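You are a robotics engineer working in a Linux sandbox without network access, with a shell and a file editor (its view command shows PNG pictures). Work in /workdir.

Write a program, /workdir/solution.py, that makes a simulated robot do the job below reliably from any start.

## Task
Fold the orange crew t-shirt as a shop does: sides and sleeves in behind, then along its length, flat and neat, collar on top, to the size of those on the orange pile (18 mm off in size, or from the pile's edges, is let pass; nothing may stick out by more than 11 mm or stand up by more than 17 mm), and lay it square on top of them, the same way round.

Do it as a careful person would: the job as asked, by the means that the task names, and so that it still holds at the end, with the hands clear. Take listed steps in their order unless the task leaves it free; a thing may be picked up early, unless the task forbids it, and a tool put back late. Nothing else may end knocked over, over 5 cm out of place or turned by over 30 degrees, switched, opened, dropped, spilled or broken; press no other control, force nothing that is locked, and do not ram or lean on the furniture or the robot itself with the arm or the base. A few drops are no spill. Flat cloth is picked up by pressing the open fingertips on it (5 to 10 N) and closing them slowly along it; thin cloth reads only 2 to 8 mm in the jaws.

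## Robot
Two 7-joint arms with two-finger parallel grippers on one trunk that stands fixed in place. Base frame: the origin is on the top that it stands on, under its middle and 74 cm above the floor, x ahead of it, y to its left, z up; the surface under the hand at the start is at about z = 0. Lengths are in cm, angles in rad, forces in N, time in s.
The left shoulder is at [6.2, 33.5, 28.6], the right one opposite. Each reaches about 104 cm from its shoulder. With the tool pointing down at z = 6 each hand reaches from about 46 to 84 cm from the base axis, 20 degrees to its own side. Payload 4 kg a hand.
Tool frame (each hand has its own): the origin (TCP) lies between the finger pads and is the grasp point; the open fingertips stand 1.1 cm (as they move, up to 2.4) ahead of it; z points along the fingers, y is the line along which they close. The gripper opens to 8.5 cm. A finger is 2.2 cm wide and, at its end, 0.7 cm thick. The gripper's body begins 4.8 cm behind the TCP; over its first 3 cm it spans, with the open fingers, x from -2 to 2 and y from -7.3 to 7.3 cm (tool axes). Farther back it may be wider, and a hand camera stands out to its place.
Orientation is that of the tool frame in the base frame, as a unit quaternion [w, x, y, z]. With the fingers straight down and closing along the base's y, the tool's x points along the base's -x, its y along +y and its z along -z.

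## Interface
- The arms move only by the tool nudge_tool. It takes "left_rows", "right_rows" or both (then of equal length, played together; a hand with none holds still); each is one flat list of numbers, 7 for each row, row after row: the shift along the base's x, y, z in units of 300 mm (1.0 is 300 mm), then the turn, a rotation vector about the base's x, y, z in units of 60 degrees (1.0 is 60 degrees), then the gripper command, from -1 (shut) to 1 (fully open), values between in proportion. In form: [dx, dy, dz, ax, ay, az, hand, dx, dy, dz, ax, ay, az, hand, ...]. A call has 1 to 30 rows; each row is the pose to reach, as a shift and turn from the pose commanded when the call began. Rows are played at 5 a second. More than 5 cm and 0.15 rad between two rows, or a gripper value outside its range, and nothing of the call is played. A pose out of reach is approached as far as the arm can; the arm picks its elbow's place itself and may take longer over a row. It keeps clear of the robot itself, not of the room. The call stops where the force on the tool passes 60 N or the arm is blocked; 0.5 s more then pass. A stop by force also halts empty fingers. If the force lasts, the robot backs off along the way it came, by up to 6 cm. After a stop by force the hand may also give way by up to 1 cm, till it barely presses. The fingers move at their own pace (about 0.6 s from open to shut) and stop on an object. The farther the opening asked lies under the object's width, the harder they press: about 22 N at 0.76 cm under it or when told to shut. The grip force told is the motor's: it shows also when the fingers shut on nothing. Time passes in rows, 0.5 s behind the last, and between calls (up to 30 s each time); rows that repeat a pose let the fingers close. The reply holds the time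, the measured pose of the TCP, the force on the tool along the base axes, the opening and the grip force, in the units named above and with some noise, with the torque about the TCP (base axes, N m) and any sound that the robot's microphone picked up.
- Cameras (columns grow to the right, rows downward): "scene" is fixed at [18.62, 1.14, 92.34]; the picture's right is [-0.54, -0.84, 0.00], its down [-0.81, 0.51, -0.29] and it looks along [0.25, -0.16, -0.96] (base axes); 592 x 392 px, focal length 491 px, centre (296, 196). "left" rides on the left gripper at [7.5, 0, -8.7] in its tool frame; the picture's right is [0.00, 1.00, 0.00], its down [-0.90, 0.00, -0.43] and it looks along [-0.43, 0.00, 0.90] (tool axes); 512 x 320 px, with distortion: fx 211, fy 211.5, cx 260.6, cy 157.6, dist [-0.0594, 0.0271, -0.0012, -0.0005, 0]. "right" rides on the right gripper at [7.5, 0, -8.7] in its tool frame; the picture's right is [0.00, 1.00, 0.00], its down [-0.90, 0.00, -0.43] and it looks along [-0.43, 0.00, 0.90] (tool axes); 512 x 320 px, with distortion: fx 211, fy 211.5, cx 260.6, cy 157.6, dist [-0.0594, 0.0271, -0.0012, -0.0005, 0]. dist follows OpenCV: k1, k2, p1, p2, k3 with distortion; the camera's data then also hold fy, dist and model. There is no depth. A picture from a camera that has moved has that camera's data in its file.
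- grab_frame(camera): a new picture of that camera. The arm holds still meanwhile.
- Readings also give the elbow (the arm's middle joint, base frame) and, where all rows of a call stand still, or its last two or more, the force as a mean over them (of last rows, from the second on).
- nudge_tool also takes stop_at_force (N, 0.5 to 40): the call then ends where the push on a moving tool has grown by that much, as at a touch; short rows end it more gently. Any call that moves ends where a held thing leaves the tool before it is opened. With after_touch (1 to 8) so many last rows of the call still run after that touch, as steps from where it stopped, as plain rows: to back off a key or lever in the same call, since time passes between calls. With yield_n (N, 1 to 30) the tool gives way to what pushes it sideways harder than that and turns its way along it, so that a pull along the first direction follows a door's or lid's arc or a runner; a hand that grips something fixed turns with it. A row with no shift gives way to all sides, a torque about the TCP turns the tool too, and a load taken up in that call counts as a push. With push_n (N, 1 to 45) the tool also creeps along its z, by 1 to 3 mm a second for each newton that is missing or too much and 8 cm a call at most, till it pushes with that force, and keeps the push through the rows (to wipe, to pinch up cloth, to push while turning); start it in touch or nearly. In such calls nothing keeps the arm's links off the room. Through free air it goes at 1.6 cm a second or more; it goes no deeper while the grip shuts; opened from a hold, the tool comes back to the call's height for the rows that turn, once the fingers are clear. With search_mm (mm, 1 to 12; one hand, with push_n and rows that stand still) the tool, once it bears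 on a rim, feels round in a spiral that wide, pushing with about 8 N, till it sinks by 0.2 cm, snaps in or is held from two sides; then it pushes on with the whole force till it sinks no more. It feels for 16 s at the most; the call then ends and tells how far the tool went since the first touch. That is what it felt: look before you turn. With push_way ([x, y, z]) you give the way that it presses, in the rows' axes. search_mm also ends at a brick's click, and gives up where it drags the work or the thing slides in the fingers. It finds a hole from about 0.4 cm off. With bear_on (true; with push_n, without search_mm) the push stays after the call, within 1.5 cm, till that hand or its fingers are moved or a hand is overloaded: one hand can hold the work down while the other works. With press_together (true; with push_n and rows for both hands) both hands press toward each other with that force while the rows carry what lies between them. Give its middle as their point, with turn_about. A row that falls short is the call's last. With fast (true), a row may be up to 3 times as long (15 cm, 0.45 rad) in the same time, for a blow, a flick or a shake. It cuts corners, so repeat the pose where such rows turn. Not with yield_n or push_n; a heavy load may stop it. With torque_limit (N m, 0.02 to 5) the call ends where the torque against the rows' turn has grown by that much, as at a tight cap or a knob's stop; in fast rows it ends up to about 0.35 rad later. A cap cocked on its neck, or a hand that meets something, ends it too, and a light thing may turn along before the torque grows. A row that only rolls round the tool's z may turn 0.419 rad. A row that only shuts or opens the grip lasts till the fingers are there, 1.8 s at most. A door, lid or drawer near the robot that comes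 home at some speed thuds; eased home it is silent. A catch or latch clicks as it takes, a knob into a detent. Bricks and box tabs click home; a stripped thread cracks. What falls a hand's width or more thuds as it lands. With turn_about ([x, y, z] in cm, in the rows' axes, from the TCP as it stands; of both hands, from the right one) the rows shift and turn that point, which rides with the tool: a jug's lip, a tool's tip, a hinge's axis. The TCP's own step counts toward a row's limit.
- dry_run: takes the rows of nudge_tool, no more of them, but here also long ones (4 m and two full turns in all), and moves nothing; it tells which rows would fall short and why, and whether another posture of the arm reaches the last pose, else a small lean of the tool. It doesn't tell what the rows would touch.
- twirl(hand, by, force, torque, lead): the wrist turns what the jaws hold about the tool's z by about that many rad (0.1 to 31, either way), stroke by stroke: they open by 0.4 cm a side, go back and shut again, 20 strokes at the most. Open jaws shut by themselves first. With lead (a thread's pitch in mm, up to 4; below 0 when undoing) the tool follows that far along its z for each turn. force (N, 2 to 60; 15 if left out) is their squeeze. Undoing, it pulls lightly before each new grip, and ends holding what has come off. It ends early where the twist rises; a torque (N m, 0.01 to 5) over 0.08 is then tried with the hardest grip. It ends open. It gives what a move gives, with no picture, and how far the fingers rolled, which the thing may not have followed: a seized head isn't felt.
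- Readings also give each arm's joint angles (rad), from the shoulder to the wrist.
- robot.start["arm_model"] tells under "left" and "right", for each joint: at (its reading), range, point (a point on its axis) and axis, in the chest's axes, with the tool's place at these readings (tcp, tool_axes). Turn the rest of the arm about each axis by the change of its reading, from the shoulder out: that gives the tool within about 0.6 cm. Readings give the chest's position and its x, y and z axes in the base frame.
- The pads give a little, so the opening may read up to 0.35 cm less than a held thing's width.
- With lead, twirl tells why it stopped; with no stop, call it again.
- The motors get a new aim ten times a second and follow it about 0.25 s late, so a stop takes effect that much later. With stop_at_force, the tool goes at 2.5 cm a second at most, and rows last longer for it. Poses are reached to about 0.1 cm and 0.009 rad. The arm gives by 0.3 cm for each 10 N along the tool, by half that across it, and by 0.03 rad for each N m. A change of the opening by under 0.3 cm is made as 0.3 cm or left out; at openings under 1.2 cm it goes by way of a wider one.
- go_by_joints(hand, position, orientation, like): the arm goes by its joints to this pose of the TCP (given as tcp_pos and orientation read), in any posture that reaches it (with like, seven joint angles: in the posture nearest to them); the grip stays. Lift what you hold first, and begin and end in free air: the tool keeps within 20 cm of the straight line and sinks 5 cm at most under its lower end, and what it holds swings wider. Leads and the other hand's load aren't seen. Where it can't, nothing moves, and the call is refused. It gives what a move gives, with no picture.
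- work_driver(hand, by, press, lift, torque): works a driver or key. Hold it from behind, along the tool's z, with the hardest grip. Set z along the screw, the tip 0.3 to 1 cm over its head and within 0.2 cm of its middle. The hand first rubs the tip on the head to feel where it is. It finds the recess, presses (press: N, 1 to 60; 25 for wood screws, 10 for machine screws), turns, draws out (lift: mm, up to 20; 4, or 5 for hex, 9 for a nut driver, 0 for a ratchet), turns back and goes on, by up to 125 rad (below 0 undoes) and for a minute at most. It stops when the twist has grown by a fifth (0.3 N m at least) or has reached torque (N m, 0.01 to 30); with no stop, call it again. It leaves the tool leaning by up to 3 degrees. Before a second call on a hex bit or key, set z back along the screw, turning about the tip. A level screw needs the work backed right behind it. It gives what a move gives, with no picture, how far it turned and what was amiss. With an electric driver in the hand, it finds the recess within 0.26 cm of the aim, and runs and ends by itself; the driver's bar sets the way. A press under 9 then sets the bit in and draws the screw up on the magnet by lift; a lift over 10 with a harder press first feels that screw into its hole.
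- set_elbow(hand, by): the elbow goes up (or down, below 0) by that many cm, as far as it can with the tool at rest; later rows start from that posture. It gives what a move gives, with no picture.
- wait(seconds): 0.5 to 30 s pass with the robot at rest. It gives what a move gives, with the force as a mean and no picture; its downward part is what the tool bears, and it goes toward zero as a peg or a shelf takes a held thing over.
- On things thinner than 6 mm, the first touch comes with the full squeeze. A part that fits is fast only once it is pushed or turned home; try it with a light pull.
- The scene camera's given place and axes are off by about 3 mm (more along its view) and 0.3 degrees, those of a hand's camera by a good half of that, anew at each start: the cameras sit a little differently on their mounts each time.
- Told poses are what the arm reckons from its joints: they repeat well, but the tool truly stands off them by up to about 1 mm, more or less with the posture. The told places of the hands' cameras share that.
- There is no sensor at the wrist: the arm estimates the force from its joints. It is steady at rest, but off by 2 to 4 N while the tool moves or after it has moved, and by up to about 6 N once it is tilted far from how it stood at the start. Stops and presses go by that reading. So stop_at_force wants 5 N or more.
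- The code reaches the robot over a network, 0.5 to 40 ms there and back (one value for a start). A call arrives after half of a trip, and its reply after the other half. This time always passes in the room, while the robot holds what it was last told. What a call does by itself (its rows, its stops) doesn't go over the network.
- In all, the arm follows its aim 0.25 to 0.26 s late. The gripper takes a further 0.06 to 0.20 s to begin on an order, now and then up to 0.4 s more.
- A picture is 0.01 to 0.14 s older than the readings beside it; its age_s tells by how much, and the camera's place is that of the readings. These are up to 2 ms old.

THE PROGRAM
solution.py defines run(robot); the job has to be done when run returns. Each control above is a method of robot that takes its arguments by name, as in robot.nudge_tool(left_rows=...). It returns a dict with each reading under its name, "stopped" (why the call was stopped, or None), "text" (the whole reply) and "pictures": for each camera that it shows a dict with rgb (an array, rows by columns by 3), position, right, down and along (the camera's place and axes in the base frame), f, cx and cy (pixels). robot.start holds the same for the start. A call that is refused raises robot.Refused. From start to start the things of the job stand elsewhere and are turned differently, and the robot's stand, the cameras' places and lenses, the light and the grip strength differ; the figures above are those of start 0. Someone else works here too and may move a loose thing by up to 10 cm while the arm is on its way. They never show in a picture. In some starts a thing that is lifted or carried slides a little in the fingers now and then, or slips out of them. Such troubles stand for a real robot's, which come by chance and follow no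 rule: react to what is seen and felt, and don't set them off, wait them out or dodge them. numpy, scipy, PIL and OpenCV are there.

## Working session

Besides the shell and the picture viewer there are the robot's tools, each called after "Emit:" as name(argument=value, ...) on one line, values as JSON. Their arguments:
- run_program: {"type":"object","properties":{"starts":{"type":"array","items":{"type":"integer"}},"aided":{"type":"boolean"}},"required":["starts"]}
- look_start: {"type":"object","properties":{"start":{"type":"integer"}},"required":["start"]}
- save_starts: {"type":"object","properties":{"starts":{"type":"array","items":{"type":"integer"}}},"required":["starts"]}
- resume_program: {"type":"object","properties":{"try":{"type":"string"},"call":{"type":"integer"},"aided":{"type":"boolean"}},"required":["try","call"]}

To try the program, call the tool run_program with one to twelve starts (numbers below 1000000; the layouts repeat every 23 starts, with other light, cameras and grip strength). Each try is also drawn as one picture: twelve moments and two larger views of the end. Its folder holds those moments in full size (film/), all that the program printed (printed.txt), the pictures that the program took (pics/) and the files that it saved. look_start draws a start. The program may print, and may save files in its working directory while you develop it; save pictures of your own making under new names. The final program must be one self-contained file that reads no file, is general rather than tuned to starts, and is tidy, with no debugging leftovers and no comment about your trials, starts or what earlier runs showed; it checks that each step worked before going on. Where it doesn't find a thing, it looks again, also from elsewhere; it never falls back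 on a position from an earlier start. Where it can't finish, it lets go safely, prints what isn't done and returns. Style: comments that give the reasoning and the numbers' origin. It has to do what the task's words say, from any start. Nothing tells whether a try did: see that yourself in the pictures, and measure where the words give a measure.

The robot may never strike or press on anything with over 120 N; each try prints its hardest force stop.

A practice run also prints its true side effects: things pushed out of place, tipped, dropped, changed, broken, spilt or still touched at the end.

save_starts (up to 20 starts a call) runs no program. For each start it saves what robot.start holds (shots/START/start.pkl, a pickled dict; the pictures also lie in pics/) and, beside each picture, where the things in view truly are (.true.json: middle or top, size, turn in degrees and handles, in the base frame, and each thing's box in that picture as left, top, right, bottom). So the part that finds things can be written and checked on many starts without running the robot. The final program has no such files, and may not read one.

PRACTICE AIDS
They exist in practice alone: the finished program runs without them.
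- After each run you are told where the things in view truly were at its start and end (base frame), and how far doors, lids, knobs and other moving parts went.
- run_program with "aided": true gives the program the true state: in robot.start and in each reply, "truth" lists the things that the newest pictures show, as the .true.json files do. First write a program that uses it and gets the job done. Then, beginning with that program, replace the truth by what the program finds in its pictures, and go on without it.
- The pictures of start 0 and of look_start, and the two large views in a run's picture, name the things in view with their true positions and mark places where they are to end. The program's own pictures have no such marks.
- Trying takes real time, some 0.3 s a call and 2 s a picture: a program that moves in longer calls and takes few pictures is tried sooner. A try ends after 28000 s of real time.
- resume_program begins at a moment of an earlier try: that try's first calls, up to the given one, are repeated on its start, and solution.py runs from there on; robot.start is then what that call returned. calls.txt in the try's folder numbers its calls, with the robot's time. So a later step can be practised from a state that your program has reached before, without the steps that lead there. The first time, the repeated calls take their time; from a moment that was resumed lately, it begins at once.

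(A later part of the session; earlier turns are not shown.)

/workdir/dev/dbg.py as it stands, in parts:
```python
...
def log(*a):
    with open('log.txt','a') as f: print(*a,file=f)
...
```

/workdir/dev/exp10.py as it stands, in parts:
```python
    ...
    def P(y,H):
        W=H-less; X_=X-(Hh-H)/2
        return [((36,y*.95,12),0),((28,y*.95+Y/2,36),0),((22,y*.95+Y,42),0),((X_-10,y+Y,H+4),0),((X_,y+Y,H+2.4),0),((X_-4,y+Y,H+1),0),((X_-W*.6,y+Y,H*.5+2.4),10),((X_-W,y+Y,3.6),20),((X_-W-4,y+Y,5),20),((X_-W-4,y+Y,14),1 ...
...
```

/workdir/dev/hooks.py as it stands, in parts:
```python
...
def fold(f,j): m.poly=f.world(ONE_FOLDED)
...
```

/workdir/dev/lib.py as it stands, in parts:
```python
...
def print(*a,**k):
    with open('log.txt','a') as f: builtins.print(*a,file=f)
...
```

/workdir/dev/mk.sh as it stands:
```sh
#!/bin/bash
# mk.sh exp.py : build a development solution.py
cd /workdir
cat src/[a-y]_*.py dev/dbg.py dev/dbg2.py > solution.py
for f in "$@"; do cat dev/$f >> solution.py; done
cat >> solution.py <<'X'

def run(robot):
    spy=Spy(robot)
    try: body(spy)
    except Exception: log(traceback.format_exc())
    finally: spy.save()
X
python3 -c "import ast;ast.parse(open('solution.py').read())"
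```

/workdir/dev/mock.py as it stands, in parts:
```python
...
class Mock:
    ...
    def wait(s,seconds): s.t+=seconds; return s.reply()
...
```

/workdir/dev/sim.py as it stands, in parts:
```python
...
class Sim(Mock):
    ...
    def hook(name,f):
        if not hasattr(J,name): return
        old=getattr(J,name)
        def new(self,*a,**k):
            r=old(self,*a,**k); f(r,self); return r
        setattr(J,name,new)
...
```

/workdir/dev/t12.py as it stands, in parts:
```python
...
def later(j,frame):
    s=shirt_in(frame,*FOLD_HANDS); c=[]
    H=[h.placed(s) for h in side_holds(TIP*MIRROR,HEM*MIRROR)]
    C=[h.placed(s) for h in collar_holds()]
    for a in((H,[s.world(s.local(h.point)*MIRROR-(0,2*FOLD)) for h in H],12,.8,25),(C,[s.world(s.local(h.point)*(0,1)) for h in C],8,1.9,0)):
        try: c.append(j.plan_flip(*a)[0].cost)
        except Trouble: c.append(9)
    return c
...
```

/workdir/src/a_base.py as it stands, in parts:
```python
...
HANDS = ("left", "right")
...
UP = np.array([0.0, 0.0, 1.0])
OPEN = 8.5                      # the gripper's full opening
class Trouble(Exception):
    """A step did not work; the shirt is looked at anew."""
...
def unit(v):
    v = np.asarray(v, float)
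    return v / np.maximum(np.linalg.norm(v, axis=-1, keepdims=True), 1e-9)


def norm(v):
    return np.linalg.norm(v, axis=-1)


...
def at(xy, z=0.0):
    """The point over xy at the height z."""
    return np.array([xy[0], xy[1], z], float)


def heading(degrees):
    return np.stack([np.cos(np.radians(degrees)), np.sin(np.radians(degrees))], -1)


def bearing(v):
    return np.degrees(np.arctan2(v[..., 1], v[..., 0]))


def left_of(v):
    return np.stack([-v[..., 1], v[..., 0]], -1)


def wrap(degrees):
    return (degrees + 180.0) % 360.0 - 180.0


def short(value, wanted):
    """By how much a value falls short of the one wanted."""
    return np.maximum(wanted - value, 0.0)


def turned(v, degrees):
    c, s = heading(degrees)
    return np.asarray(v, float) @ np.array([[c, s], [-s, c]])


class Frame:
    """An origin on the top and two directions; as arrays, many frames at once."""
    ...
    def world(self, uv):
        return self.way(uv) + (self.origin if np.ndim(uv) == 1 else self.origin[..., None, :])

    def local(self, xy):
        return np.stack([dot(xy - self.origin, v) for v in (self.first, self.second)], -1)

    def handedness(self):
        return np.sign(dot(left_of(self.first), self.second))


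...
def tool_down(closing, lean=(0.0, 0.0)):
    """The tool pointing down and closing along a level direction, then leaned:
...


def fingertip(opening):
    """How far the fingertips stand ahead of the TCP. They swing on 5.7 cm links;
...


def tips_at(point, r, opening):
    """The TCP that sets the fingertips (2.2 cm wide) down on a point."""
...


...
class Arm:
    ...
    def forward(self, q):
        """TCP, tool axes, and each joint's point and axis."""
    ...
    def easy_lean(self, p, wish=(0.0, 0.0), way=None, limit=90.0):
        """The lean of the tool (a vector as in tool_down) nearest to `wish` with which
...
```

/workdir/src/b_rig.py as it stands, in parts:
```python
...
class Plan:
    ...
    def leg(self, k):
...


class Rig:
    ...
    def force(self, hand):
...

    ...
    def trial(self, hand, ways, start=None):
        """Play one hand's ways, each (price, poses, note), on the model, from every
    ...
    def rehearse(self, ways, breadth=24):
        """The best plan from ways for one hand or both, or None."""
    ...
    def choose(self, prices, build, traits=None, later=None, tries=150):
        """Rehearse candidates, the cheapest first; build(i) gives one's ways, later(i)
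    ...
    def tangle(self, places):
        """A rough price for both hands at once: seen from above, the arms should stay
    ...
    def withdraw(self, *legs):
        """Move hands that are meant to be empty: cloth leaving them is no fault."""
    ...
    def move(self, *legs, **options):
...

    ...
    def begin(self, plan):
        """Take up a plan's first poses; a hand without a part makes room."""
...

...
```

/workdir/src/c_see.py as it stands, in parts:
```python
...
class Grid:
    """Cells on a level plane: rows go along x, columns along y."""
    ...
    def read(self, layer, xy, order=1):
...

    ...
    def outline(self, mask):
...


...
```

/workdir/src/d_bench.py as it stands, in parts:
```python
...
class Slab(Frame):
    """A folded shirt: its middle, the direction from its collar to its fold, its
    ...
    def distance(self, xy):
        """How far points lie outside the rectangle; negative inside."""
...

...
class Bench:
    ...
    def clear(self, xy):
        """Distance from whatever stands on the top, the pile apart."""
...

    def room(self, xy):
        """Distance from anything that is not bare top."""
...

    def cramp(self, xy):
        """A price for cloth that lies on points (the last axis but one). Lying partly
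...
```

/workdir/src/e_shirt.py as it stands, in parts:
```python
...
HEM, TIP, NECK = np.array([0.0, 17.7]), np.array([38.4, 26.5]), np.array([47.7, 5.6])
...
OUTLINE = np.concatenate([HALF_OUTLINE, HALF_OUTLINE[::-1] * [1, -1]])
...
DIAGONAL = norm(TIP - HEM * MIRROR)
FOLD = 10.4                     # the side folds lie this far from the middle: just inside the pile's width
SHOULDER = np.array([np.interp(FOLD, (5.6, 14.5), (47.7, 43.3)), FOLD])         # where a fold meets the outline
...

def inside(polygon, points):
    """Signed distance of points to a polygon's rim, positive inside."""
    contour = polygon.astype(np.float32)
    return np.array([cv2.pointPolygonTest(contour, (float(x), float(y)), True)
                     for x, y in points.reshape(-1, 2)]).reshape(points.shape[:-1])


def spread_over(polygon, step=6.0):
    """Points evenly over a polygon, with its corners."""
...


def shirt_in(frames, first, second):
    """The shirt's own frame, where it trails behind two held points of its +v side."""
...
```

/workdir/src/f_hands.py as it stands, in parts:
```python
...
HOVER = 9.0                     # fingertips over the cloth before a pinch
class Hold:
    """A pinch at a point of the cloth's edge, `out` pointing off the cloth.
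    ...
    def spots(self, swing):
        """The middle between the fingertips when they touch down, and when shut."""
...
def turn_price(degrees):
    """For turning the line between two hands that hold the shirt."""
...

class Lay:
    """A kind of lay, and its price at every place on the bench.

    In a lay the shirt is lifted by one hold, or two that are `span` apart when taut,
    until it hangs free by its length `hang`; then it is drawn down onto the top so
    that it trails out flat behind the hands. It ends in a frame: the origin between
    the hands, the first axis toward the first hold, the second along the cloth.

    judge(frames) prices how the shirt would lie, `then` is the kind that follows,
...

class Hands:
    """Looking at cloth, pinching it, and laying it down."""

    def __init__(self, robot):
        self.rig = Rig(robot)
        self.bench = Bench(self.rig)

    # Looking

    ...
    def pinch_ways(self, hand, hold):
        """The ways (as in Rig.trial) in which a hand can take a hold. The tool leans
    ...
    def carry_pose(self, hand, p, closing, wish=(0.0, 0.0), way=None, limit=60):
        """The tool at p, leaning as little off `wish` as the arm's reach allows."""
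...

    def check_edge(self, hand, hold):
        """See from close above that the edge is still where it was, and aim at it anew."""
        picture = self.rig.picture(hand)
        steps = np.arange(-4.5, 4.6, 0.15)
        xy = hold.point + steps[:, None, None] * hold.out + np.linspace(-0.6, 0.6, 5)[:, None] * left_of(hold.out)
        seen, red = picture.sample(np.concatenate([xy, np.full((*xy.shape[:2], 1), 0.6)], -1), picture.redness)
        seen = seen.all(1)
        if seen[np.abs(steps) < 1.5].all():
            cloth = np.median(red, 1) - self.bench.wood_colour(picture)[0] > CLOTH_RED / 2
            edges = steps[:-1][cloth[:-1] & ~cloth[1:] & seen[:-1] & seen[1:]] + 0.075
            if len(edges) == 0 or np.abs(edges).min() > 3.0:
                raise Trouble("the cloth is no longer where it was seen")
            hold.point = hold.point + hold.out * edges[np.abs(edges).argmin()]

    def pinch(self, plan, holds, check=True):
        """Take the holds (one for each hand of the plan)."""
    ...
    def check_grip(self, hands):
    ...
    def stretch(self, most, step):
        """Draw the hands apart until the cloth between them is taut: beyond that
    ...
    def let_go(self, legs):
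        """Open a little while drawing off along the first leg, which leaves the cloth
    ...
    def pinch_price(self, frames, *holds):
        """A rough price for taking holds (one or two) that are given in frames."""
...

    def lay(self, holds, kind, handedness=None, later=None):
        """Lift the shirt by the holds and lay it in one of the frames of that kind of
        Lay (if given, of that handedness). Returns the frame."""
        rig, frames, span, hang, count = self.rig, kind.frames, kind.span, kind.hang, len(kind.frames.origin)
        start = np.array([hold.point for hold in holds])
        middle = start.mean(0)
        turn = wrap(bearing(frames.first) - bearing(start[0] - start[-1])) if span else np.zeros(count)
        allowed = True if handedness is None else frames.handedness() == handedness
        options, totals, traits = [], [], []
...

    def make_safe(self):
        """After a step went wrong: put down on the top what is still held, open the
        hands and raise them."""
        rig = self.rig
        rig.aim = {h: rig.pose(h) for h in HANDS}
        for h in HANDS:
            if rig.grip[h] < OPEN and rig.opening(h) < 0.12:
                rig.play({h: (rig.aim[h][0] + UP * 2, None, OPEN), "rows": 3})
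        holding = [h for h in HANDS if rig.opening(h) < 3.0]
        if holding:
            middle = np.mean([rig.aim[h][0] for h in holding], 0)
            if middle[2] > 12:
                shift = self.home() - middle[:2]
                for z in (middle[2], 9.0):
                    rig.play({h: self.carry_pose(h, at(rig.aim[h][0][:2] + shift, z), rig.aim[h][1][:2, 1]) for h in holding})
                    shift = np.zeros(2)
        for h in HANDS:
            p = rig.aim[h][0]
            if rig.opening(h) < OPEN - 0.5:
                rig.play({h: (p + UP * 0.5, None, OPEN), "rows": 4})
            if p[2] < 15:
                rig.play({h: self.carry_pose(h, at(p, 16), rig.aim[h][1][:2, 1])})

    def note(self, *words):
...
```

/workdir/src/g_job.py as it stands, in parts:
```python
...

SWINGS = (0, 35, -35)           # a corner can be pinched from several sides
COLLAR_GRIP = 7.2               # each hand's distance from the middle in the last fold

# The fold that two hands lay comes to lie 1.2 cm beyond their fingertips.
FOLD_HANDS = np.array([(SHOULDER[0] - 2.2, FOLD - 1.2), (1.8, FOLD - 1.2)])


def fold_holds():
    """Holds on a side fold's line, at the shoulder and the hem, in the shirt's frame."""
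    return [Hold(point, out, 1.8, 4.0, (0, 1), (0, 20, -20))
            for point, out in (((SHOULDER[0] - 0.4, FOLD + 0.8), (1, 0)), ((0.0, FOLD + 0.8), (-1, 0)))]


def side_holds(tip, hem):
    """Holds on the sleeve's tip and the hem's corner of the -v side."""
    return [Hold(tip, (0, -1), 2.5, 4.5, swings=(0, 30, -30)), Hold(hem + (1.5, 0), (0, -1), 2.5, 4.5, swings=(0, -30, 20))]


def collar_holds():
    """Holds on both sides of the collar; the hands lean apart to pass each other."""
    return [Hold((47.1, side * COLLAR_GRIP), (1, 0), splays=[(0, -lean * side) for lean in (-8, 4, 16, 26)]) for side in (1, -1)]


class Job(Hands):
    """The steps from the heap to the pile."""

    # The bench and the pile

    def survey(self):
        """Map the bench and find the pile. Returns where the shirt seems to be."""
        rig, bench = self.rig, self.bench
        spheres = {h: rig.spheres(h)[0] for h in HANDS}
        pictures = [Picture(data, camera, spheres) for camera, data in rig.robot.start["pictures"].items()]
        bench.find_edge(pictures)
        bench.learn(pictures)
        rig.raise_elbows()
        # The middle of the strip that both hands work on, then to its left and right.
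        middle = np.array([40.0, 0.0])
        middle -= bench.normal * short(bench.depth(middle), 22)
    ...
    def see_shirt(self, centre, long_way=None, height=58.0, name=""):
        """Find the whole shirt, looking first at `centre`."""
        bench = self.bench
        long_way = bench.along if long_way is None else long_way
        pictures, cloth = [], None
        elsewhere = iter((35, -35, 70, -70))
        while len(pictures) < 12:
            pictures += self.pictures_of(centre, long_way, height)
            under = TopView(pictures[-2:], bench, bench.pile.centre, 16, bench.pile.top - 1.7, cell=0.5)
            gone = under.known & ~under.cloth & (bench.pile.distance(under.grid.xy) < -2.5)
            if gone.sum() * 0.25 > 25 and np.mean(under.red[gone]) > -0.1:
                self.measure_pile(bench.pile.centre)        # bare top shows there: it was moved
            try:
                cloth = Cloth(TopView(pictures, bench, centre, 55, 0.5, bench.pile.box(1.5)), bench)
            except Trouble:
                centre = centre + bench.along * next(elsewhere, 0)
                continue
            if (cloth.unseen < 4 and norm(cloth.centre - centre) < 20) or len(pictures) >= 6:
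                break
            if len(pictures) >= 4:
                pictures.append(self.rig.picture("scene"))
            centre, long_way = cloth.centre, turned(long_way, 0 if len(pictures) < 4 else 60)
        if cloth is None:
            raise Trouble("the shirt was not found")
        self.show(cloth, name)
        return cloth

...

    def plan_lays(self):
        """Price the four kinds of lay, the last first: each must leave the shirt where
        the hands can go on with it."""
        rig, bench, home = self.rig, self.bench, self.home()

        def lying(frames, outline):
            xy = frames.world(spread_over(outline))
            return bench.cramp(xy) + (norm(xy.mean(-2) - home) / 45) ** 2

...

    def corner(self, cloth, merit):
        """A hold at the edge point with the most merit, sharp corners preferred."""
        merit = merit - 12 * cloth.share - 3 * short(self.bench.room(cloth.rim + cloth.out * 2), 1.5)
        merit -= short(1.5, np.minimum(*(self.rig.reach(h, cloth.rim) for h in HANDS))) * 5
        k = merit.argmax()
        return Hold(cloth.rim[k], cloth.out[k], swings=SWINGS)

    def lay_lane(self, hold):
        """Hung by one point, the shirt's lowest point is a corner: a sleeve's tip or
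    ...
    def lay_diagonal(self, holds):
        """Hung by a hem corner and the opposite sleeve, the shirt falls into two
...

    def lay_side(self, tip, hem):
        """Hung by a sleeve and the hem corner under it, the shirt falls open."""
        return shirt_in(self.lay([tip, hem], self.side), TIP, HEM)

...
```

View /workdir/dev/v.png

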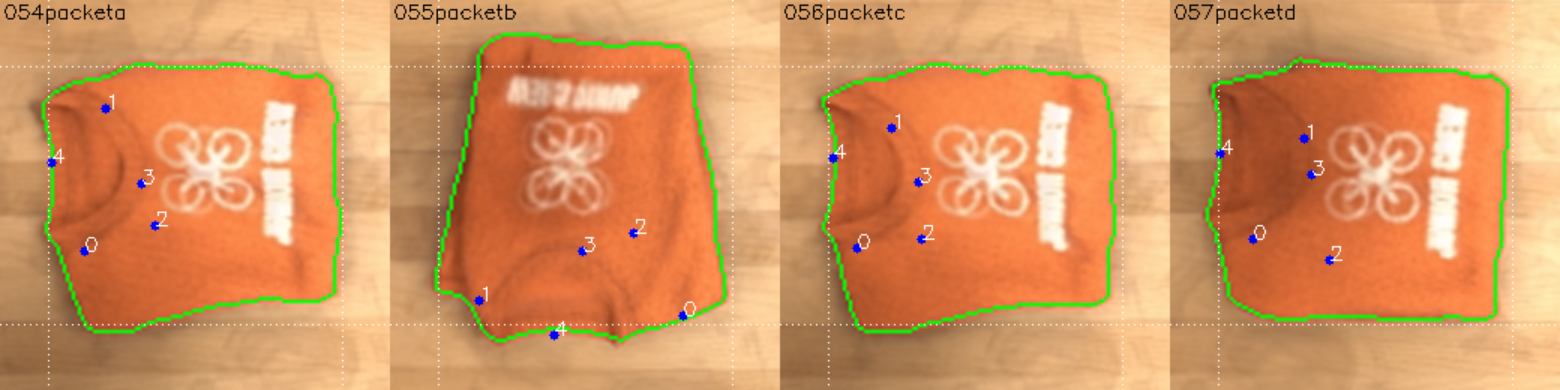

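```bash
cd /workdir; cp -r src old/src_$(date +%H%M); python3 - <<'X'
import re
s=open('src/f_hands.py').read()
a=s.index('class Lay:'); b=s.index('class Hands:')
s=s[:a]+'''def drawn_out(hang):
    """The stops (as in Lay) that draw a shirt out flat which hangs down by `hang`."""
    return lambda draw: [(draw, hang + 4, 0), (0.36 * draw, 0.45 * hang + 2, 15), (0 * draw, 3.3, 30)]


class Lay:
    """A kind of lay, and its price at every place on the bench.

    In a lay the shirt is lifted by one hold, or two that are `span` apart when taut,
    until it hangs free; then it is drawn down onto the top so that it trails out flat
    behind the hands. It ends in a frame: the origin between the hands, the first axis
    toward the first hold, the second along the cloth.

    stops(draw) gives the hands' way as (place on the second axis, height, degrees by
    which the fingers trail); `draws` are (place where it begins, price). judge(frames)
    prices how the shirt would lie. The hands may end `overhang` beyond the top's edge."""
    TURNS = np.arange(0, 360, 10)

    def __init__(self, rig, bench, span, stops, draws, judge, overhang=-2.0):
        self.span, self.stops = span, stops
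        self.offsets = np.array([span / 2, -span / 2] if span else [0.0])
        xy = bench.grid.xy[::2, ::2].reshape(-1, 2)
        reach = np.sort([rig.reach(h, xy) for h in HANDS], 0)[len(self.offsets) - 1]
        xy = xy[(xy[:, 0] > 0) & (reach < 2) & (bench.depth(xy) > -overhang) & (bench.clear(xy) > 0)]
        place, turn, side = (v.ravel() for v in np.meshgrid(range(len(xy)), self.TURNS, (1, -1) if span else (1,)))
        frames = Frame(xy[place], heading(turn), left_of(heading(turn)) * side[:, None])
        low = frames.world(np.c_[self.offsets, 0 * self.offsets])
        frames = frames[((np.minimum(bench.clear(low), bench.pile.distance(low)) > 3) & (bench.depth(low) > -overhang)).all(1)]
        self.own = judge(frames)
        best = np.argsort(self.own)[:15000]
        self.frames, self.own = frames[best], self.own[best]
        self.draws = {hands: [self.priced(rig, bench, hands, *draw) for draw in draws]
                      for hands in itertools.permutations(HANDS, len(self.offsets))}
        least = np.full((2, len(self.TURNS)), 9.0)
        np.minimum.at(least, self.index(self.frames), np.min([price for draws in self.draws.values() for price, _ in draws], 0))
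        self.least = (least[:, None] + turn_price(wrap(self.TURNS[:, None] - self.TURNS))).min(2) - least.min()

    def index(self, frames):
        return (frames.handedness() < 0).astype(int), np.round(bearing(frames.first) / 10).astype(int) % len(self.TURNS)

    def onward(self, frames):
        """What this kind of lay costs more than at best, for holds that lie along the
        first axis of the frames and are to end in a frame of the same handedness."""
        return self.least[self.index(frames)]

    def priced(self, rig, bench, hands, draw, extra):
        """The price in each frame, and the length of its draw: shorter where the
        cloth can be drawn in over the top's edge."""
        frames, span = self.frames, self.span
        low = frames.world(np.c_[self.offsets, 0 * self.offsets])
        to_edge = np.maximum(bench.depth(low).max(1) + 5, 5) / np.maximum(frames.second @ bench.normal, 0.01)
        draw = np.minimum(np.maximum(to_edge, 0.45 * draw), draw)
        stops = self.stops(draw)
        places = [low + (frames.second * b[:, None])[:, None] for b, _, _ in stops]
        price = self.own + extra
        for k, h in enumerate(hands):
            price += rig.reach(h, low[:, k], -frames.second if span else None, 3.0, -30.0 if span else 0.0)
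            price += np.mean([rig.reach(h, xy[:, k], None, z - 3, limit=min(1.5 * z, 72))
                              for xy, (_, z, _) in zip(places, stops[:-1])], 0)
        if span:
            price += sum(rig.tangle({h: xy[:, k] for k, h in enumerate(hands)}) for xy in (low, places[0]))
        else:           # hung by one point the shirt has a heavy end, which must not hang over the edge
            price += short(bench.depth(places[0][:, 0]), 4.0) / 5
        # The columns must be clear of the strip that the cloth is drawn over; the mast's
        # foot, the pile and the like had better be.
        for column in bench.columns:
            a, b = frames.local(column).T
            off = np.maximum(np.abs(a) - max(span / 2, 4), np.maximum(b - np.maximum(draw, 0), np.minimum(draw, 0) - b))
            price += short(off, 11.0) / 3
        first = places[0][:, :1] + (places[0][:, -1:] - places[0][:, :1]) * np.linspace(0, 1, 8)[:, None]
        swept = np.concatenate([first - (frames.second * np.sign(draw)[:, None] * b)[:, None] for b in (0, 6, 12)], 1)
        return price + short(bench.clear(swept), 1.0).max(1) / 20 + (bench.pile.distance(swept) < 0).mean(1), draw


'''+s[b:]
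a=s.index('    def check_edge'); 
s=s[:a]+'''    def carry_ways(self, hand, hold, stops, way=None, pinches=None):
        """The ways to take a hold and carry it through stops: (place, turn, lean)."""
        return [(price, poses + [self.carry_pose(hand, p, turned(hold.closing(swing) * flip, turn),
                                                 turned(splay, turn) + lean, way) for p, turn, lean in stops],
                 (swing, flip, splay)) for price, poses, (swing, flip, splay) in pinches or self.pinch_ways(hand, hold)]

'''+s[a:]
a=s.index('    def lay(self'); b=s.index('    def make_safe')
s=s[:a]+'''    def plan_lay(self, holds, kind, extra=0.0, later=None):
        """The hands, the frame and the plan for a lay; `extra` is added to the prices of
        its frames, and later(frame) to the best of them."""
        rig, frames, span, count = self.rig, kind.frames, kind.span, len(kind.own)
        start = np.array([hold.point for hold in holds])
        middle = start.mean(0)
        turn = wrap(bearing(frames.first) - bearing(start[0] - start[-1])) if span else np.zeros(count)
        options, totals, traits = [], [], []
        for hands, draws in kind.draws.items():
            pinches = {h: self.pinch_ways(h, hold) for h, hold in zip(hands, holds)}
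            pinches = {h: list({way[2]: way for _, way, _, _ in rig.trial(h, ways)}.values()) for h, ways in pinches.items()}
            plan = rig.rehearse(pinches)
            for price, draw in draws if plan else ():
                # On the way there the cloth hangs under the hands, and must pass the columns.
                there = frames.origin + frames.second * draw[:, None]
                for f in (0.25, 0.5, 0.75):
                    line = heading(bearing(start[0] - start[-1]) + f * turn)[:, None] * np.linspace(-0.5, 0.5, 5)[:, None] * span
                    passing = (middle + (there - middle) * f)[:, None] + line
                    price = price + short(norm(passing[:, :, None] - self.bench.columns).min((1, 2)), 12.0) / 8
                options.append((hands, pinches, draw))
                totals.append(price + extra + plan.cost / 2 + turn_price(turn))
                traits.append(np.c_[frames.origin / 7, frames.first * 3, frames.second, np.full(count, HANDS.index(hands[0]))])
        if not options:
            raise Trouble("the arms do not reach the holds")

        def build(index):
            (hands, pinches, draw), i = options[index // count], index % count
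            frame, built = frames[i], {}
            (b, z, _), *rest = kind.stops(draw[i])
            # The fingers trail at the end, so that what they hold lies down forward.
            rest += [(-4, rest[-1][1] + 1.5, rest[-1][2]), (-4, 14, rest[-1][2] / 2)]
            for h, hold, a in zip(hands, holds, kind.offsets):
                # Until it is stretched the cloth is given 4 cm of slack, or what it had.
                near = np.sign(a) * min(abs(a) - 2, norm(hold.point - middle) - hold.bite / 2)
                between = (middle + frame.world((0, b))) / 2 + turned(unit(hold.point - middle), turn[i] / 2) * abs(near)
                stops = [(at(hold.spots(0)[1], 10), 0, 0), (at(between, 0.7 * z), turn[i] / 2, 0), (at(frame.world((near, b)), z), turn[i], 0)]
                stops += [(at(frame.world((a, there)), height), turn[i], frame.second * trail) for there, height, trail in rest]
                if not span:        # a single hand turns along with its arm
                    out = rig.arms[h].outward
                    stops = [(p, wrap(bearing(out(p)) - bearing(out(hold.point))), 0) for p, _, _ in stops]
                built[h] = self.carry_ways(h, hold, stops, frame.second if span else None, pinches[h])
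            return built

        index, plan = rig.choose(np.concatenate(totals), build, np.concatenate(traits),
                                 later and (lambda index: later(frames[index % count])))
        frame = frames[index % count]
        self.note("lay", options[index // count][0], frame.origin, round(bearing(frame.first)), round(bearing(-frame.second)), options[index // count][2][index % count], round(plan.cost, 2), np.concatenate(totals)[index], kind.own[index % count], plan)
        return options[index // count][0], frame, plan

    def lay(self, holds, kind, planned=None):
        """Lift the shirt by the holds and lay it. Returns the frame that it ends in."""
        rig = self.rig
        hands, frame, plan = planned or self.plan_lay(holds, kind)
        self.pinch(plan, dict(zip(hands, holds)))
        rig.move(plan.leg(2), plan.leg(3), plan.leg(4))
        self.check_grip(hands)
        wider = at(frame.first) * (self.stretch(kind.span + 5, 1.0) - 1.2 - kind.span) / 2 if kind.span else 0.0
        legs = [{h: (plan.poses[h][k][0] + wider * sign, plan.poses[h][k][1]) for h, sign in zip(hands, (1, -1))}
                for k in range(5, len(plan.poses[hands[0]]))]
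        rig.move(*legs[:-2])
        self.check_grip(hands)
        self.let_go(legs[-2:])
        return frame

    def plan_carry(self, holds, paths):
        """The hands and the plan for carrying holds through their stops."""
        orders = list(itertools.permutations(HANDS, len(holds)))
        i, plan = self.rig.choose([0.0, 0.0], lambda i: {
            h: self.carry_ways(h, hold, stops) for h, hold, stops in zip(orders[i], holds, paths)})
        return orders[i], plan

    # Sliding

    def slide(self, now, spots, outline, judge, later=None, stay=np.inf):
        """Press the open fingertips on spots of a folded shirt and slide it over the
        top, to where judge(frames) and later(frame) are least; not if that comes dearer
        than `stay`. Spots and outline are given in its frame. Returns the new frame."""
        rig, bench = self.rig, self.bench
        shift = Grid((-42, -42), (43, 43), 2.0).xy.reshape(-1, 2)
        place, turn = (v.ravel() for v in np.meshgrid(range(len(shift)), np.arange(-60, 61, 5 * len(spots))))
        shift, pivot = shift[place], np.mean(spots, 0)

        def moved(f, i=slice(None)):
            first = heading(bearing(now.first) + turn[i] * f)
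            axes = Frame(0 * first, first, left_of(first) * now.handedness())
            return Frame(now.world(pivot) + shift[i] * f - axes.way(pivot), axes.first, axes.second)

        price = judge(moved(1.0)) + norm(shift) / 150 + turn_price(1.3 * turn)
        best = np.argsort(price)[:8000]
        shift, turn, price = shift[best], turn[best], price[best]
        worst = min(bench.room(now.world(outline)).min(), 1.0)
        for f in (0.25, 0.5, 0.75, 1.0):
            price += short(bench.room(moved(f).world(outline)).min(1), worst) / 2
        orders, totals = list(itertools.permutations(HANDS, len(spots))), []
        for hands in orders:
            totals.append(price.copy())
            for f in (0.0, 1.0):
                places = {h: moved(f).world(spot) for h, spot in zip(hands, spots)}
                totals[-1] += sum(rig.reach(h, xy, limit=24.0) for h, xy in places.items()) / 2
                totals[-1] += rig.tangle(places) if len(spots) == 2 else 0.0

        def build(index):
            built = {}
            for h, spot in zip(orders[index // len(best)], spots):
                built[h] = []
                for way in [(0, 1), (0, -1)] + [(1, 0), (-1, 0)] * (len(spots) == 1):
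                    poses = []
                    for f in (0.0, 0.5, 1.0):
                        frame = moved(f, index % len(best))
                        p, closing = at(frame.world(spot)), frame.way(way)
                        r = tool_down(closing, rig.arms[h].easy_lean(p + UP * 2, way=left_of(closing), limit=36))
                        poses.append((tips_at(p, r, OPEN), r))
                    lifted = [(p + UP * HOVER, r) for p, r in poses]
                    built[h].append((0.0, lifted[:1] + poses + lifted[-1:], None))
            return built

        traits = np.concatenate([np.c_[shift / 7, turn / 15, np.full(len(turn), k)] for k in range(2)])
        index, plan = rig.choose(np.concatenate(totals), build, traits, later and (lambda i: later(moved(1.0, i % len(best)))))
        self.note("slide", orders[index // len(best)], shift[index % len(best)], turn[index % len(best)], plan.cost, stay, plan)
        if plan.cost >= stay:
            return now
        rig.begin(plan)
        heights = self.press(plan.leg(1), 3.0, 5.0)
        rig.withdraw(*({h: (p + UP * heights[h], r) for h, (p, r) in plan.leg(k).items()} | {"step": 1.3} for k in (2, 3)), plan.leg(4))
        return moved(1.0, index % len(best))

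    def press(self, poses, clear, force):
        """Lower the fingertips from `clear` over poses until they press with a force.
        Returns how far over the poses they have stayed."""
        rig, heights, unloaded = self.rig, dict.fromkeys(poses, clear), None
        while True:
            rig.withdraw({h: (p + UP * heights[h], r) for h, (p, r) in poses.items()})
            unloaded = unloaded or {h: rig.force(h)[2] for h in poses}
            going = [h for h in poses if rig.force(h)[2] - unloaded[h] < force and heights[h] > -0.2]
            if not going:
                return heights
            for h in going:
                heights[h] -= 0.6 if heights[h] > 1.6 else 0.25

'''+s[b:]
open('src/f_hands.py','w').write(s)

s=open('src/e_shirt.py').read()
a=s.index('FOLD = 10.4'); b=s.index('def inside')
s=s[:a]+'''LENGTH = NECK[0]
PRINT_MIDDLE = np.array([31.8, 0.0])        # the print's centre of area; it covers 60 cm2
HALF_WIDTH = 10.2               # with both sides folded in: just inside the pile's width
STRIP = np.array([(0, 1), (LENGTH, 1), (LENGTH, -1), (0, -1)]) * [1, HALF_WIDTH]


def along_rim(polygon, step=1.0):
    """Points at even steps round a polygon."""
    closed = np.concatenate([polygon, polygon[:1]])
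    way = np.r_[0, np.cumsum(norm(np.diff(closed, axis=0)))]
    return np.column_stack([np.interp(np.arange(0, way[-1], step), way, c) for c in closed.T])


'''+s[b:]
s+='''        self.print_middle = np.average(grid.xy[self.mask], 0, view.print[self.mask] + 1e-9)

    def gaps(self, xy):
        """How far points lie inside the cloth's edge; zero where that can't be seen."""
        grid = self.view.grid
        return grid.read(self.depth, xy) * grid.read(self.sure.astype(np.float32), xy)

    def fit(self, frame=None, near=None):
        """The frame in which the flat shirt's outline best fits the cloth; from a given
        frame on, and then above all round the shirt's point `near`."""
        rim = along_rim(OUTLINE)
        weights = np.ones(len(rim)) if near is None else np.exp(-(norm(rim - near) / 16) ** 2) + 0.03
        printed = np.clip((self.print_area - 30) / 20, 0, 1)
        middle = np.array([24.0, 0.0])

        def placed(x, y, degrees):
            first = heading(degrees)
            return Frame(np.stack([x, y], -1) - first * middle[0], first, left_of(first) * (frame.handedness() if frame else 1))

        if frame:
            start = [*frame.world(middle), bearing(frame.first)]
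        else:
            steps = np.arange(-12, 13, 2.0)
            tried = np.stack(np.meshgrid(steps + self.centre[0], steps + self.centre[1], np.arange(0, 360, 6.0)), -1).reshape(-1, 3)
            frames = placed(*tried.T)
            xy = frames.world(rim[::3])
            # Cloth may be folded in over the outline, but there is none outside it.
            depth = self.view.grid.read(self.depth, xy)
            cost = np.minimum(np.abs(depth), np.where(depth > 0, 8.0, 3.0)).mean(1)
            start = tried[(cost + 0.1 * printed * norm(frames.world(PRINT_MIDDLE) - self.print_middle)).argmin()]

        def misfit(pose):
            shirt = placed(*pose)
            off = (shirt.world(PRINT_MIDDLE) - self.print_middle) * printed * (1 if near is None else np.exp(-(norm(near - PRINT_MIDDLE) / 25) ** 2))
            return np.r_[weights * self.gaps(shirt.world(rim)), np.tile(off, 6)]

        return placed(*optimize.least_squares(misfit, start, loss="cauchy", f_scale=0.6, diff_step=None, x_scale=[1, 1, 2],
                                              jac=lambda pose: np.column_stack([(misfit(pose + d) - misfit(pose - d)) / 0.4 for d in 0.2 * np.eye(3)])).x)

    def misfit(self, frame, near, radius):
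        """The mean gap between the cloth's edge and the outline round a point of it."""
        rim = along_rim(OUTLINE)
        return np.abs(self.gaps(frame.world(rim[norm(rim - near) < radius]))).mean()

    def sides(self, frame, places):
        """Where the cloth begins and ends along the frame's second axis, at places on its first."""
        u, v = frame.local(self.view.grid.xy[self.mask]).T
        rows = [v[np.abs(u - place) < 0.5] for place in places]
        return np.array([(row.min(), row.max()) if len(row) else (0.0, 0.0) for row in rows])

    def strip(self):
        """The frame of a shirt with its sides folded in, its length and its sides."""
        _, size, degrees = cv2.minAreaRect(self.view.grid.outline(self.mask).astype(np.float32))
        first = heading(degrees + 90 * (size[1] > size[0]))
        first *= np.sign((self.print_middle - self.centre) @ first) or 1
        frame = Frame(self.centre, first, left_of(first))
        for _ in range(2):
            hem, neck = np.percentile(frame.local(self.view.grid.xy[self.mask])[:, 0], [0.3, 99.9])
            places = hem + np.arange(2.0, 39.0)
            slope, offset = np.polyfit(places - hem, self.sides(frame, places).mean(1), 1)
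            first = unit(frame.way((1, slope)))
            frame = Frame(frame.world((hem, offset)), first, left_of(first))
        return frame, neck - hem, self.sides(frame, np.arange(2.0, 43.0))
'''
open('src/e_shirt.py','w').write(s)

s=open('src/g_job.py').read()
a=s.index('SWINGS ='); b=s.index('class Job')
s=s[:a]+'''SWINGS = (0, 35, -35)           # a corner can be pinched from several sides

# The side folds. The first is the line that the hands hold; a fold's bend takes up
# cloth, so that line lies 1.1 cm farther out than the edge that it makes.
FOLD = HALF_WIDTH + 1.1
SHOULDER = np.array([np.interp(FOLD, (5.6, 14.5), (47.7, 43.3)), FOLD])
FOLD_HANDS = np.array([(SHOULDER[0] - 2.2, HALF_WIDTH - 1.4), (1.8, HALF_WIDTH - 1.4)])
TURN_BACK = 22.3                # the fingertips' height at the turn that makes the second

# The last fold: where the hands hold, and their way as (toward the hem, height, trail).
TUCK_GRIP = 6.7
TUCK = ((0, 6, 0), (9, 15, 0), (18, 22, 0), (28, 17, 0), (39, 7, 0), (42, 4.2, 15), (46, 5.7, 15), (46, 14, 0))


def side_folds(begin):
    """The stops (as in Lay) that fold both sides in. Held by the first fold's line, the
    shirt hangs with that side dropped behind it. Its far side is drawn onto the top,
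    front down; then the hands turn back and lay the body over it, front up."""
    z, b = TURN_BACK + fingertip(0.0), 0 * begin + TURN_BACK - 1
    return [(begin, 42, 0), (b - 10, z + 1.6, 0), (b, z, 0), (b - 4, z - 1.4, 0), (0.4 * b, 0.55 * z, 10), (0 * b, 3.6, 20)]


def fold_holds():
    """Holds on the first fold's line, at the shoulder and the hem, in the shirt's frame."""
    return [Hold(point, out, 1.8, 4.0, (0, 1), (0, 20, -20))
            for point, out in ((SHOULDER - (0.4, 0), (1, 0)), ((0.0, FOLD), (-1, 0)))]


def side_holds():
    """Holds on the sleeve's tip and the hem's corner of the +v side."""
    return [Hold(TIP, unit((-0.3, 1)), swings=SWINGS), Hold(HEM, unit((-1, 1)), swings=SWINGS)]


def mirrored(frames):
    return Frame(frames.origin, frames.first, -frames.second)


'''+s[b:]
a=s.index('    def plan_lays'); b=s.index('    def corner')
s=s[:a]+'''    def tuck_price(self, strips):
        """A rough price for the last fold, for shirts that lie in these frames."""
        rig, prices = self.rig, []
        for hands in (HANDS, HANDS[::-1]):
            prices.append(0.0)
            for ahead, z in ((0, 2), (18, 22), (44, 4)):
                places = {h: strips.world((LENGTH / 2 - ahead, v)) for h, v in zip(hands, (TUCK_GRIP, -TUCK_GRIP))}
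                prices[-1] += sum(rig.reach(h, xy, None, z, limit=24.0) for h, xy in places.items()) / 2 + rig.tangle(places) / 3
        covered = along_rim(STRIP * [1.44, 1] - (21, 0), 8.0)
        return np.min(prices, 0) + short(self.bench.room(strips.world(covered)).min(-1), 2.0) / 2

    def plan_lays(self):
        """Price the four kinds of lay, the last first: each must leave the shirt where
        the hands can go on with it."""
        rig, bench, home = self.rig, self.bench, self.home()

        def lying(frames, outline):
            xy = frames.world(spread_over(outline))
            return bench.cramp(xy) + (norm(xy.mean(-2) - home) / 45) ** 2

        def folded(frames):
            strips = shirt_in(frames, *FOLD_HANDS)
            here = self.tuck_price(strips)
            # Where there is no room for the last fold, the shirt can be slid first.
            turn = np.round(bearing(strips.first) / 10).astype(int) % 36
            least = np.full(36, 9.0)
            np.minimum.at(least, turn, here)
            slid = (least + turn_price(1.3 * wrap(Lay.TURNS[:, None] - Lay.TURNS))).min(1)[turn] + 0.7 + here / 20
            return lying(strips, STRIP) / 2 + short(bench.room(strips.world(along_rim(STRIP, 8.0))), 2.5).max(1) / 2 + np.minimum(here, slid)

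        def opened(frames):
            shirt = shirt_in(frames, TIP, HEM)
            return (lying(shirt, OUTLINE) / 2 + bench.cramp(shirt.world(spread_over(STRIP)))
                    + self.pinch_price(mirrored(shirt), *fold_holds()) + self.fold.onward(shirt) / 2)

        half = DIAGONAL / 2 - 1

        def halved(frames):
            pairs = [(Hold((side * 8, 34), (0, 1), swings=SWINGS), Hold((side * half, 1), (side, 0), swings=SWINGS)) for side in (1, -1)]
            return (lying(frames, np.array([(half, 0), (14, 33), (-14, 33), (-half, 0)]))
                    + sum(np.minimum(self.pinch_price(frames, *pair), 3.0) for pair in pairs) / 2)

        def long(frames):
            ends = (Hold((0, 54), (0, 1), swings=SWINGS), Hold((0, -1), (0, -1), swings=SWINGS))
            onward = [self.diagonal.onward(Frame(frames.origin, frames.second * a, frames.first * b)) for a in (1, -1) for b in (1, -1)]
            return (lying(frames, np.array([(0, 0), (8, 15), (8, 42), (0, 55), (-8, 42), (-8, 15)]))
                    + self.pinch_price(frames, *ends) + np.min(onward, 0))

        self.fold = Lay(rig, bench, norm(np.subtract(*FOLD_HANDS)), side_folds, ((-6, 0), (-1, 0.3)), folded)
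        self.side = Lay(rig, bench, norm(TIP - HEM) - 4, drawn_out(50), ((56, 0), (48, 0.2), (42, 0.5)), opened, 8.0)
        self.diagonal = Lay(rig, bench, DIAGONAL - 6, drawn_out(34), ((40, 0), (33, 0.2), (26, 0.6)), halved)
        self.lane = Lay(rig, bench, 0, drawn_out(56), ((58, 0), (50, 0.4)), long)

    # Spreading the shirt

'''+s[b:]
a=s.index('    def lay_side')
s=s[:a]+'''    def lay_side(self, holds, handedness):
        """Hung by a sleeve and the hem corner under it, the shirt falls open. Ending in
        a frame of that handedness is thought to bring its front up."""
        extra = 0.8 * (self.side.frames.handedness() != handedness)
        return shirt_in(self.lay(holds, self.side, self.plan_lay(holds, self.side, extra)), TIP, HEM)

    # Folding

    def fold_sides(self, cloth, shirt):
        """Fold both sides in behind, holding the shirt's +v side."""
        holds = [hold.placed(cloth.fit(shirt, hold.point)) for hold in fold_holds()]
        extra = np.where(self.fold.frames.handedness() == shirt.handedness(), np.inf, 0.0)
        return shirt_in(self.lay(holds, self.fold, self.plan_lay(holds, self.fold, extra)), *FOLD_HANDS)

    def plan_tuck(self, strip, length=LENGTH):
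        """The holds, the hands and the plan for the last fold. The hands lean apart to
        pass each other."""
        middle = length / 2 - 0.4
        holds = [Hold((middle, side * TUCK_GRIP), (1, 0), 0.0, 7.0, (1, 0), splays=[(0, -lean * side) for lean in (-8, 4, 16, 26)])
                 for side in (1, -1)]
        paths = [[(at(strip.world(hold.point - (ahead, 0)), z), 0, strip.first * trail) for ahead, z, trail in TUCK] for hold in holds]
        holds = [hold.placed(strip) for hold in holds]
        return holds, *self.plan_carry(holds, paths)

    def tuck_cost(self, strip):
        try:
            return self.plan_tuck(strip)[2].cost / 2
        except Trouble:
            return 9.0

    def tuck(self, strip, length):
        """Fold along the length: lifted by its middle line just until the hem comes
        free, and carried on toward the hem, the shirt lies down with the hem's half
        under the collar's. Lifted higher, the sleeves would swing out."""
        holds, hands, plan = self.plan_tuck(strip, length)
        self.note("tuck", hands, strip.origin, round(bearing(strip.first)), plan.cost, plan)
        self.pinch(plan, dict(zip(hands, holds)), check=False)
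        self.rig.move(*(plan.leg(k) for k in range(2, len(TUCK))))
        self.check_grip(hands)
        self.let_go([plan.leg(len(TUCK)), plan.leg(len(TUCK) + 1)])
        return strip.world((length / 2 - 31, 0))
'''
open('src/g_job.py','w').write(s)
X
cat > dev/exp4.py <<'X'
def body(robot):
    j=Job(robot); c=j.survey(); log('walls',[round(o) for n,o in j.rig.walls])
    cloth=j.see_shirt(c,name='heap'); j.plan_lays(); j.note('planned',0)
    f=j.lay_lane(j.corner(cloth,.3*norm(cloth.rim-cloth.centre)))
    for k in range(2):
        cloth=j.see_shirt(f.world((0,27)),f.second,name='lane')
        far=j.corner(cloth,norm(cloth.rim-f.origin)); near=j.corner(cloth,norm(cloth.rim-far.point)); log('LEN',norm(far.point-near.point))
        if k==1 or norm(far.point-near.point)>54: break
        f=j.lay_lane(far)
    f=j.lay_diagonal([far,near])
    cloth=j.see_shirt(f.world((0,14)),f.first,name='diag')
    tip=j.corner(cloth,cloth.rim@f.second); sg=np.sign(f.local(tip.point)[0]); hem=j.corner(cloth,sg*cloth.rim@f.first)
    log('SIDE',tip.point,hem.point,norm(tip.point-hem.point))
    same=np.sign(left_of(tip.point-hem.point)@(cloth.centre-hem.point))
    s=j.lay_side([tip,hem],same if cloth.print_area>15 else -same)
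    for k in range(3):
        cloth=j.see_shirt(s.world((24,0)),name='side'); s=cloth.fit()
        m=[[cloth.misfit(cloth.fit(t,p),p,r) for p,r in((SHOULDER,12),(HEM,12),(TIP,9))] for t in(s,mirrored(s))]; log('FIT',s.origin.round(1),round(bearing(s.first)),np.round(m,2).tolist())
        m=np.array(m); up=cloth.print_area>30
        if up and m[:,:2].max(1).min()<.7: break
        if k==2: return
        t=(s,mirrored(s))[m[:,1:].max(1).argmin()]
        if m[:,1:].max(1).min()>1.5: return
        holds=[j.corner(cloth,-norm(cloth.rim-h.placed(cloth.fit(t,h.point)).point)) for h in side_holds()]
        s=j.lay_side(holds,-t.handedness() if up else t.handedness())
    s=j.fold_sides(cloth,(s,mirrored(s))[m[:,:2].max(1).argmin()])
    for k in range(3):
        cloth=j.see_shirt(s.world((24,0)),s.first,45,name='strip'); s,length,sides=cloth.strip(); log('WID',round(length,1),np.round(sides[::5],1).tolist(),'print',s.local(cloth.print_middle).round(1))
        stay=float(j.tuck_price(s)+j.tuck_cost(s)); log('STAY',stay,j.tuck_price(s))
        if stay<1.5 or k==2: break
        t=j.slide(s,np.array([(37,0),(11,0)]),along_rim(STRIP,8.),j.tuck_price,j.tuck_cost,stay-.3)
        if t is s: break
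        s=t
    c=j.tuck(s,length); j.see_shirt(c,None,45,name='packet'); robot.wait(seconds=.5)
X
cat dev/hooks.py
```

```text
def lane(f,j): m.poly=f.world([(0,-1),(7,15),(7,40),(0,56),(-7,40),(-7,15)])
def diag(f,j): m.poly=f.world([(28,0),(10*np.random.choice([1,-1]),34),(-28,0)])
def side(f,j): m.poly=f.world(OUTLINE)
def fold(f,j): m.poly=f.world(ONE_FOLDED)
hook('lay_lane',lane); hook('lay_diagonal',diag); hook('lay_side',side); hook('lay_fold',fold)
```

```bash
cd /workdir; cat > dev/hooks.py <<'X'
def put(f,poly,up=True): m.poly=f.world(poly); m.marks=Frame(f.world((36.4,0)),-f.first,f.second) if up else None
def lane(f,j): put(f,[(0,-1),(7,15),(7,40),(0,56),(-7,40),(-7,15)],0)
def diag(f,j): put(f,[(28,0),(10*np.random.choice([1,-1]),34),(-28,0)],0)
def side(f,j): put(f,OUTLINE)
def fold(f,j): put(f,STRIP)
def slide(f,j):
    if m.slab is None: put(f,STRIP)
    else: m.slab=Slab(f.origin,f.first,(24.4,21.3),2.5)
def tuck(c,j): m.slab=Slab(c,m.marks.first,(24.4,21.3),2.5); m.poly=m.marks=None
def pull(f,j): m.slab=Slab(m.pile.centre,m.pile.along,(24.4,21.3),6.5)
hook('lay_lane',lane); hook('lay_diagonal',diag); hook('lay_side',side); hook('fold_sides',fold); hook('slide',slide); hook('tuck',tuck); hook('pull',pull)
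X
dev/mk.sh exp4.py; export OMP_NUM_THREADS=1; time python3 dev/sim.py 14,6 'NOTE,FIT,WID,STAY,WHY,Error'
```

```text
== 14 18s
NOTE pile [35.8, 67.7] 16.92 [24.0, 21.7] 4.0 1.1214635 cpu 2
NOTE planned 0 cpu 13
NOTE lay ('left',) [36.0, -28.0] 0 -90 58.0 0.04 0.02 0.01 cpu 13
NOTE pile [35.8, 67.7] 17.05 [24.0, 21.8] 4.0 1.1138746 cpu 14
NOTE lay ('left', 'right') [56.0, 2.0] 90 0 33.0 0.35 0.29 0.06 cpu 15
NOTE lay ('left', 'right') [62.0, 6.0] 100 10 48.0 0.65 0.6 0.23 cpu 16
FIT [ 49.1 -20.3] 113 [[0.07000000029802322, 0.07999999821186066, 0.07000000029802322], [0.05999999865889549, 0.009999999776482582, 0.05999999865889549]]
Trouble: the arms do not reach the holds
== 6 15s
NOTE pile [29.0, 21.0] 5.98 [23.8, 21.6] 4.2 1.1006857 cpu 2
NOTE planned 0 cpu 9
NOTE lay ('right',) [44.0, -42.0] 30 -60 58.0 0.11 0.09 0.06 cpu 9
NOTE pile [29.0, 21.0] 6.04 [23.9, 21.6] 4.2 1.1002495 cpu 10
NOTE lay ('left', 'right') [46.0, -12.0] 90 0 26.0 1.61 1.41 0.48 cpu 11
NOTE lay ('left', 'right') [56.0, -30.0] 90 0 42.0 4.87 3.83 1.61 cpu 14
FIT [ 38.7 -53.7] 103 [[0.10000000149011612, 0.07999999821186066, 0.10000000149011612], [0.05000000074505806, 0.009999999776482582, 0.0]]
Trouble: the arms do not reach the holds
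real	0m19.257s
user	0m31.868s
sys	0m1.672s
```

```bash
cd /workdir; python3 - <<'X'
s=open('src/g_job.py').read()
s=s.replace('''            gone = under.known & ~under.cloth & (bench.pile.distance(under.grid.xy) < -2.5)
            if gone.sum() * 0.25 > 25 and np.mean(under.red[gone]) > -0.1:
''','''            u, v = np.moveaxis(bench.pile.local(under.grid.xy), -1, 0)
            plain = (bench.pile.distance(under.grid.xy) < -2.5) & ((u < -3) | (np.abs(v) > 7))
            if (plain & under.known & ~under.cloth).sum() * under.grid.cell ** 2 > 15:
''')
a=s.index('    def fold_sides'); b=s.index('    def plan_tuck')
s=s[:a]+'''    def plan_sides(self, cloth, shirt):
        """The holds and the lay for folding both sides in, holding the shirt's +v side."""
        holds = [hold.placed(cloth.fit(shirt, hold.point)) for hold in fold_holds()]
        extra = np.where(self.fold.frames.handedness() == shirt.handedness(), np.inf, 0.0)
        return holds, self.plan_lay(holds, self.fold, extra)

    def fold_sides(self, holds, planned):
        return shirt_in(self.lay(holds, self.fold, planned), *FOLD_HANDS)

'''+s[b:]
open('src/g_job.py','w').write(s)
s=open('dev/exp4.py').read()
a=s.index('        m=np.array(m)'); b=s.index("    for k in range(3):\n        cloth=j.see_shirt(s.world((24,0)),s.first")
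s=s[:a]+'''        m=np.array(m); up=cloth.print_area>30; opts=[]
        for t,e in zip((s,mirrored(s)),m[:,:2].max(1)):
            if up and e<.7:
                try: H,P=j.plan_sides(cloth,t); opts.append((P[2].cost+2*e,H,P))
                except Trouble as w: log('no',w)
        if opts: break
        if k==2: return
        for t,e in zip((s,mirrored(s)),m[:,1:].max(1)):
            if e<1.5:
                H=[j.corner(cloth,-norm(cloth.rim-h.placed(cloth.fit(t,h.point)).point)) for h in side_holds()]; hd=-t.handedness() if up else t.handedness()
                try: P=j.plan_lay(H,j.side,3.*(j.side.frames.handedness()!=hd)); opts.append((P[2].cost+e,H,P))
                except Trouble as w: log('no',w)
        if not opts: return
        s=j.lay_side(*min(opts,key=lambda o:o[0])[1:])
    s=j.fold_sides(*min(opts,key=lambda o:o[0])[1:])
'''+s[b:]
s=s.replace("s=j.lay_side([tip,hem],same if cloth.print_area>15 else -same)","s=j.lay_side([tip,hem],j.plan_lay([tip,hem],j.side,.8*(j.side.frames.handedness()!=(same if cloth.print_area>15 else -same))))")
s=s.replace("np.round(m,2).tolist()","np.round(np.array(m,float),2).tolist()")
open('dev/exp4.py','w').write(s)
s=open('src/g_job.py').read()
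a=s.index('    def lay_side'); b=s.index('    # Folding')
s=s[:a]+'''    def lay_side(self, holds, planned):
        """Hung by a sleeve and the hem corner under it, the shirt falls open."""
        return shirt_in(self.lay(holds, self.side, planned), TIP, HEM)

'''+s[b:]
open('src/g_job.py','w').write(s)
X
dev/mk.sh exp4.py; export OMP_NUM_THREADS=1; time python3 dev/sim.py all 'NOTE lay,NOTE sl,NOTE tu,STAY,Error' > /tmp/all.txt; sed -e "s/NOTE //; s/('left', 'right')/LR/; s/('right', 'left')/RL/; s/ cpu.*//; s/\.0\b//g" /tmp/all.txt | awk '/^==/{printf "\n%s ",$2; n=0; next} {n++; if(n>2) printf "| %s ",substr($0,1,60)}'
```

```text
Still running in the background as job /tmp/bash_jobs.1000/55b9087abab3 (pid 7138).
```

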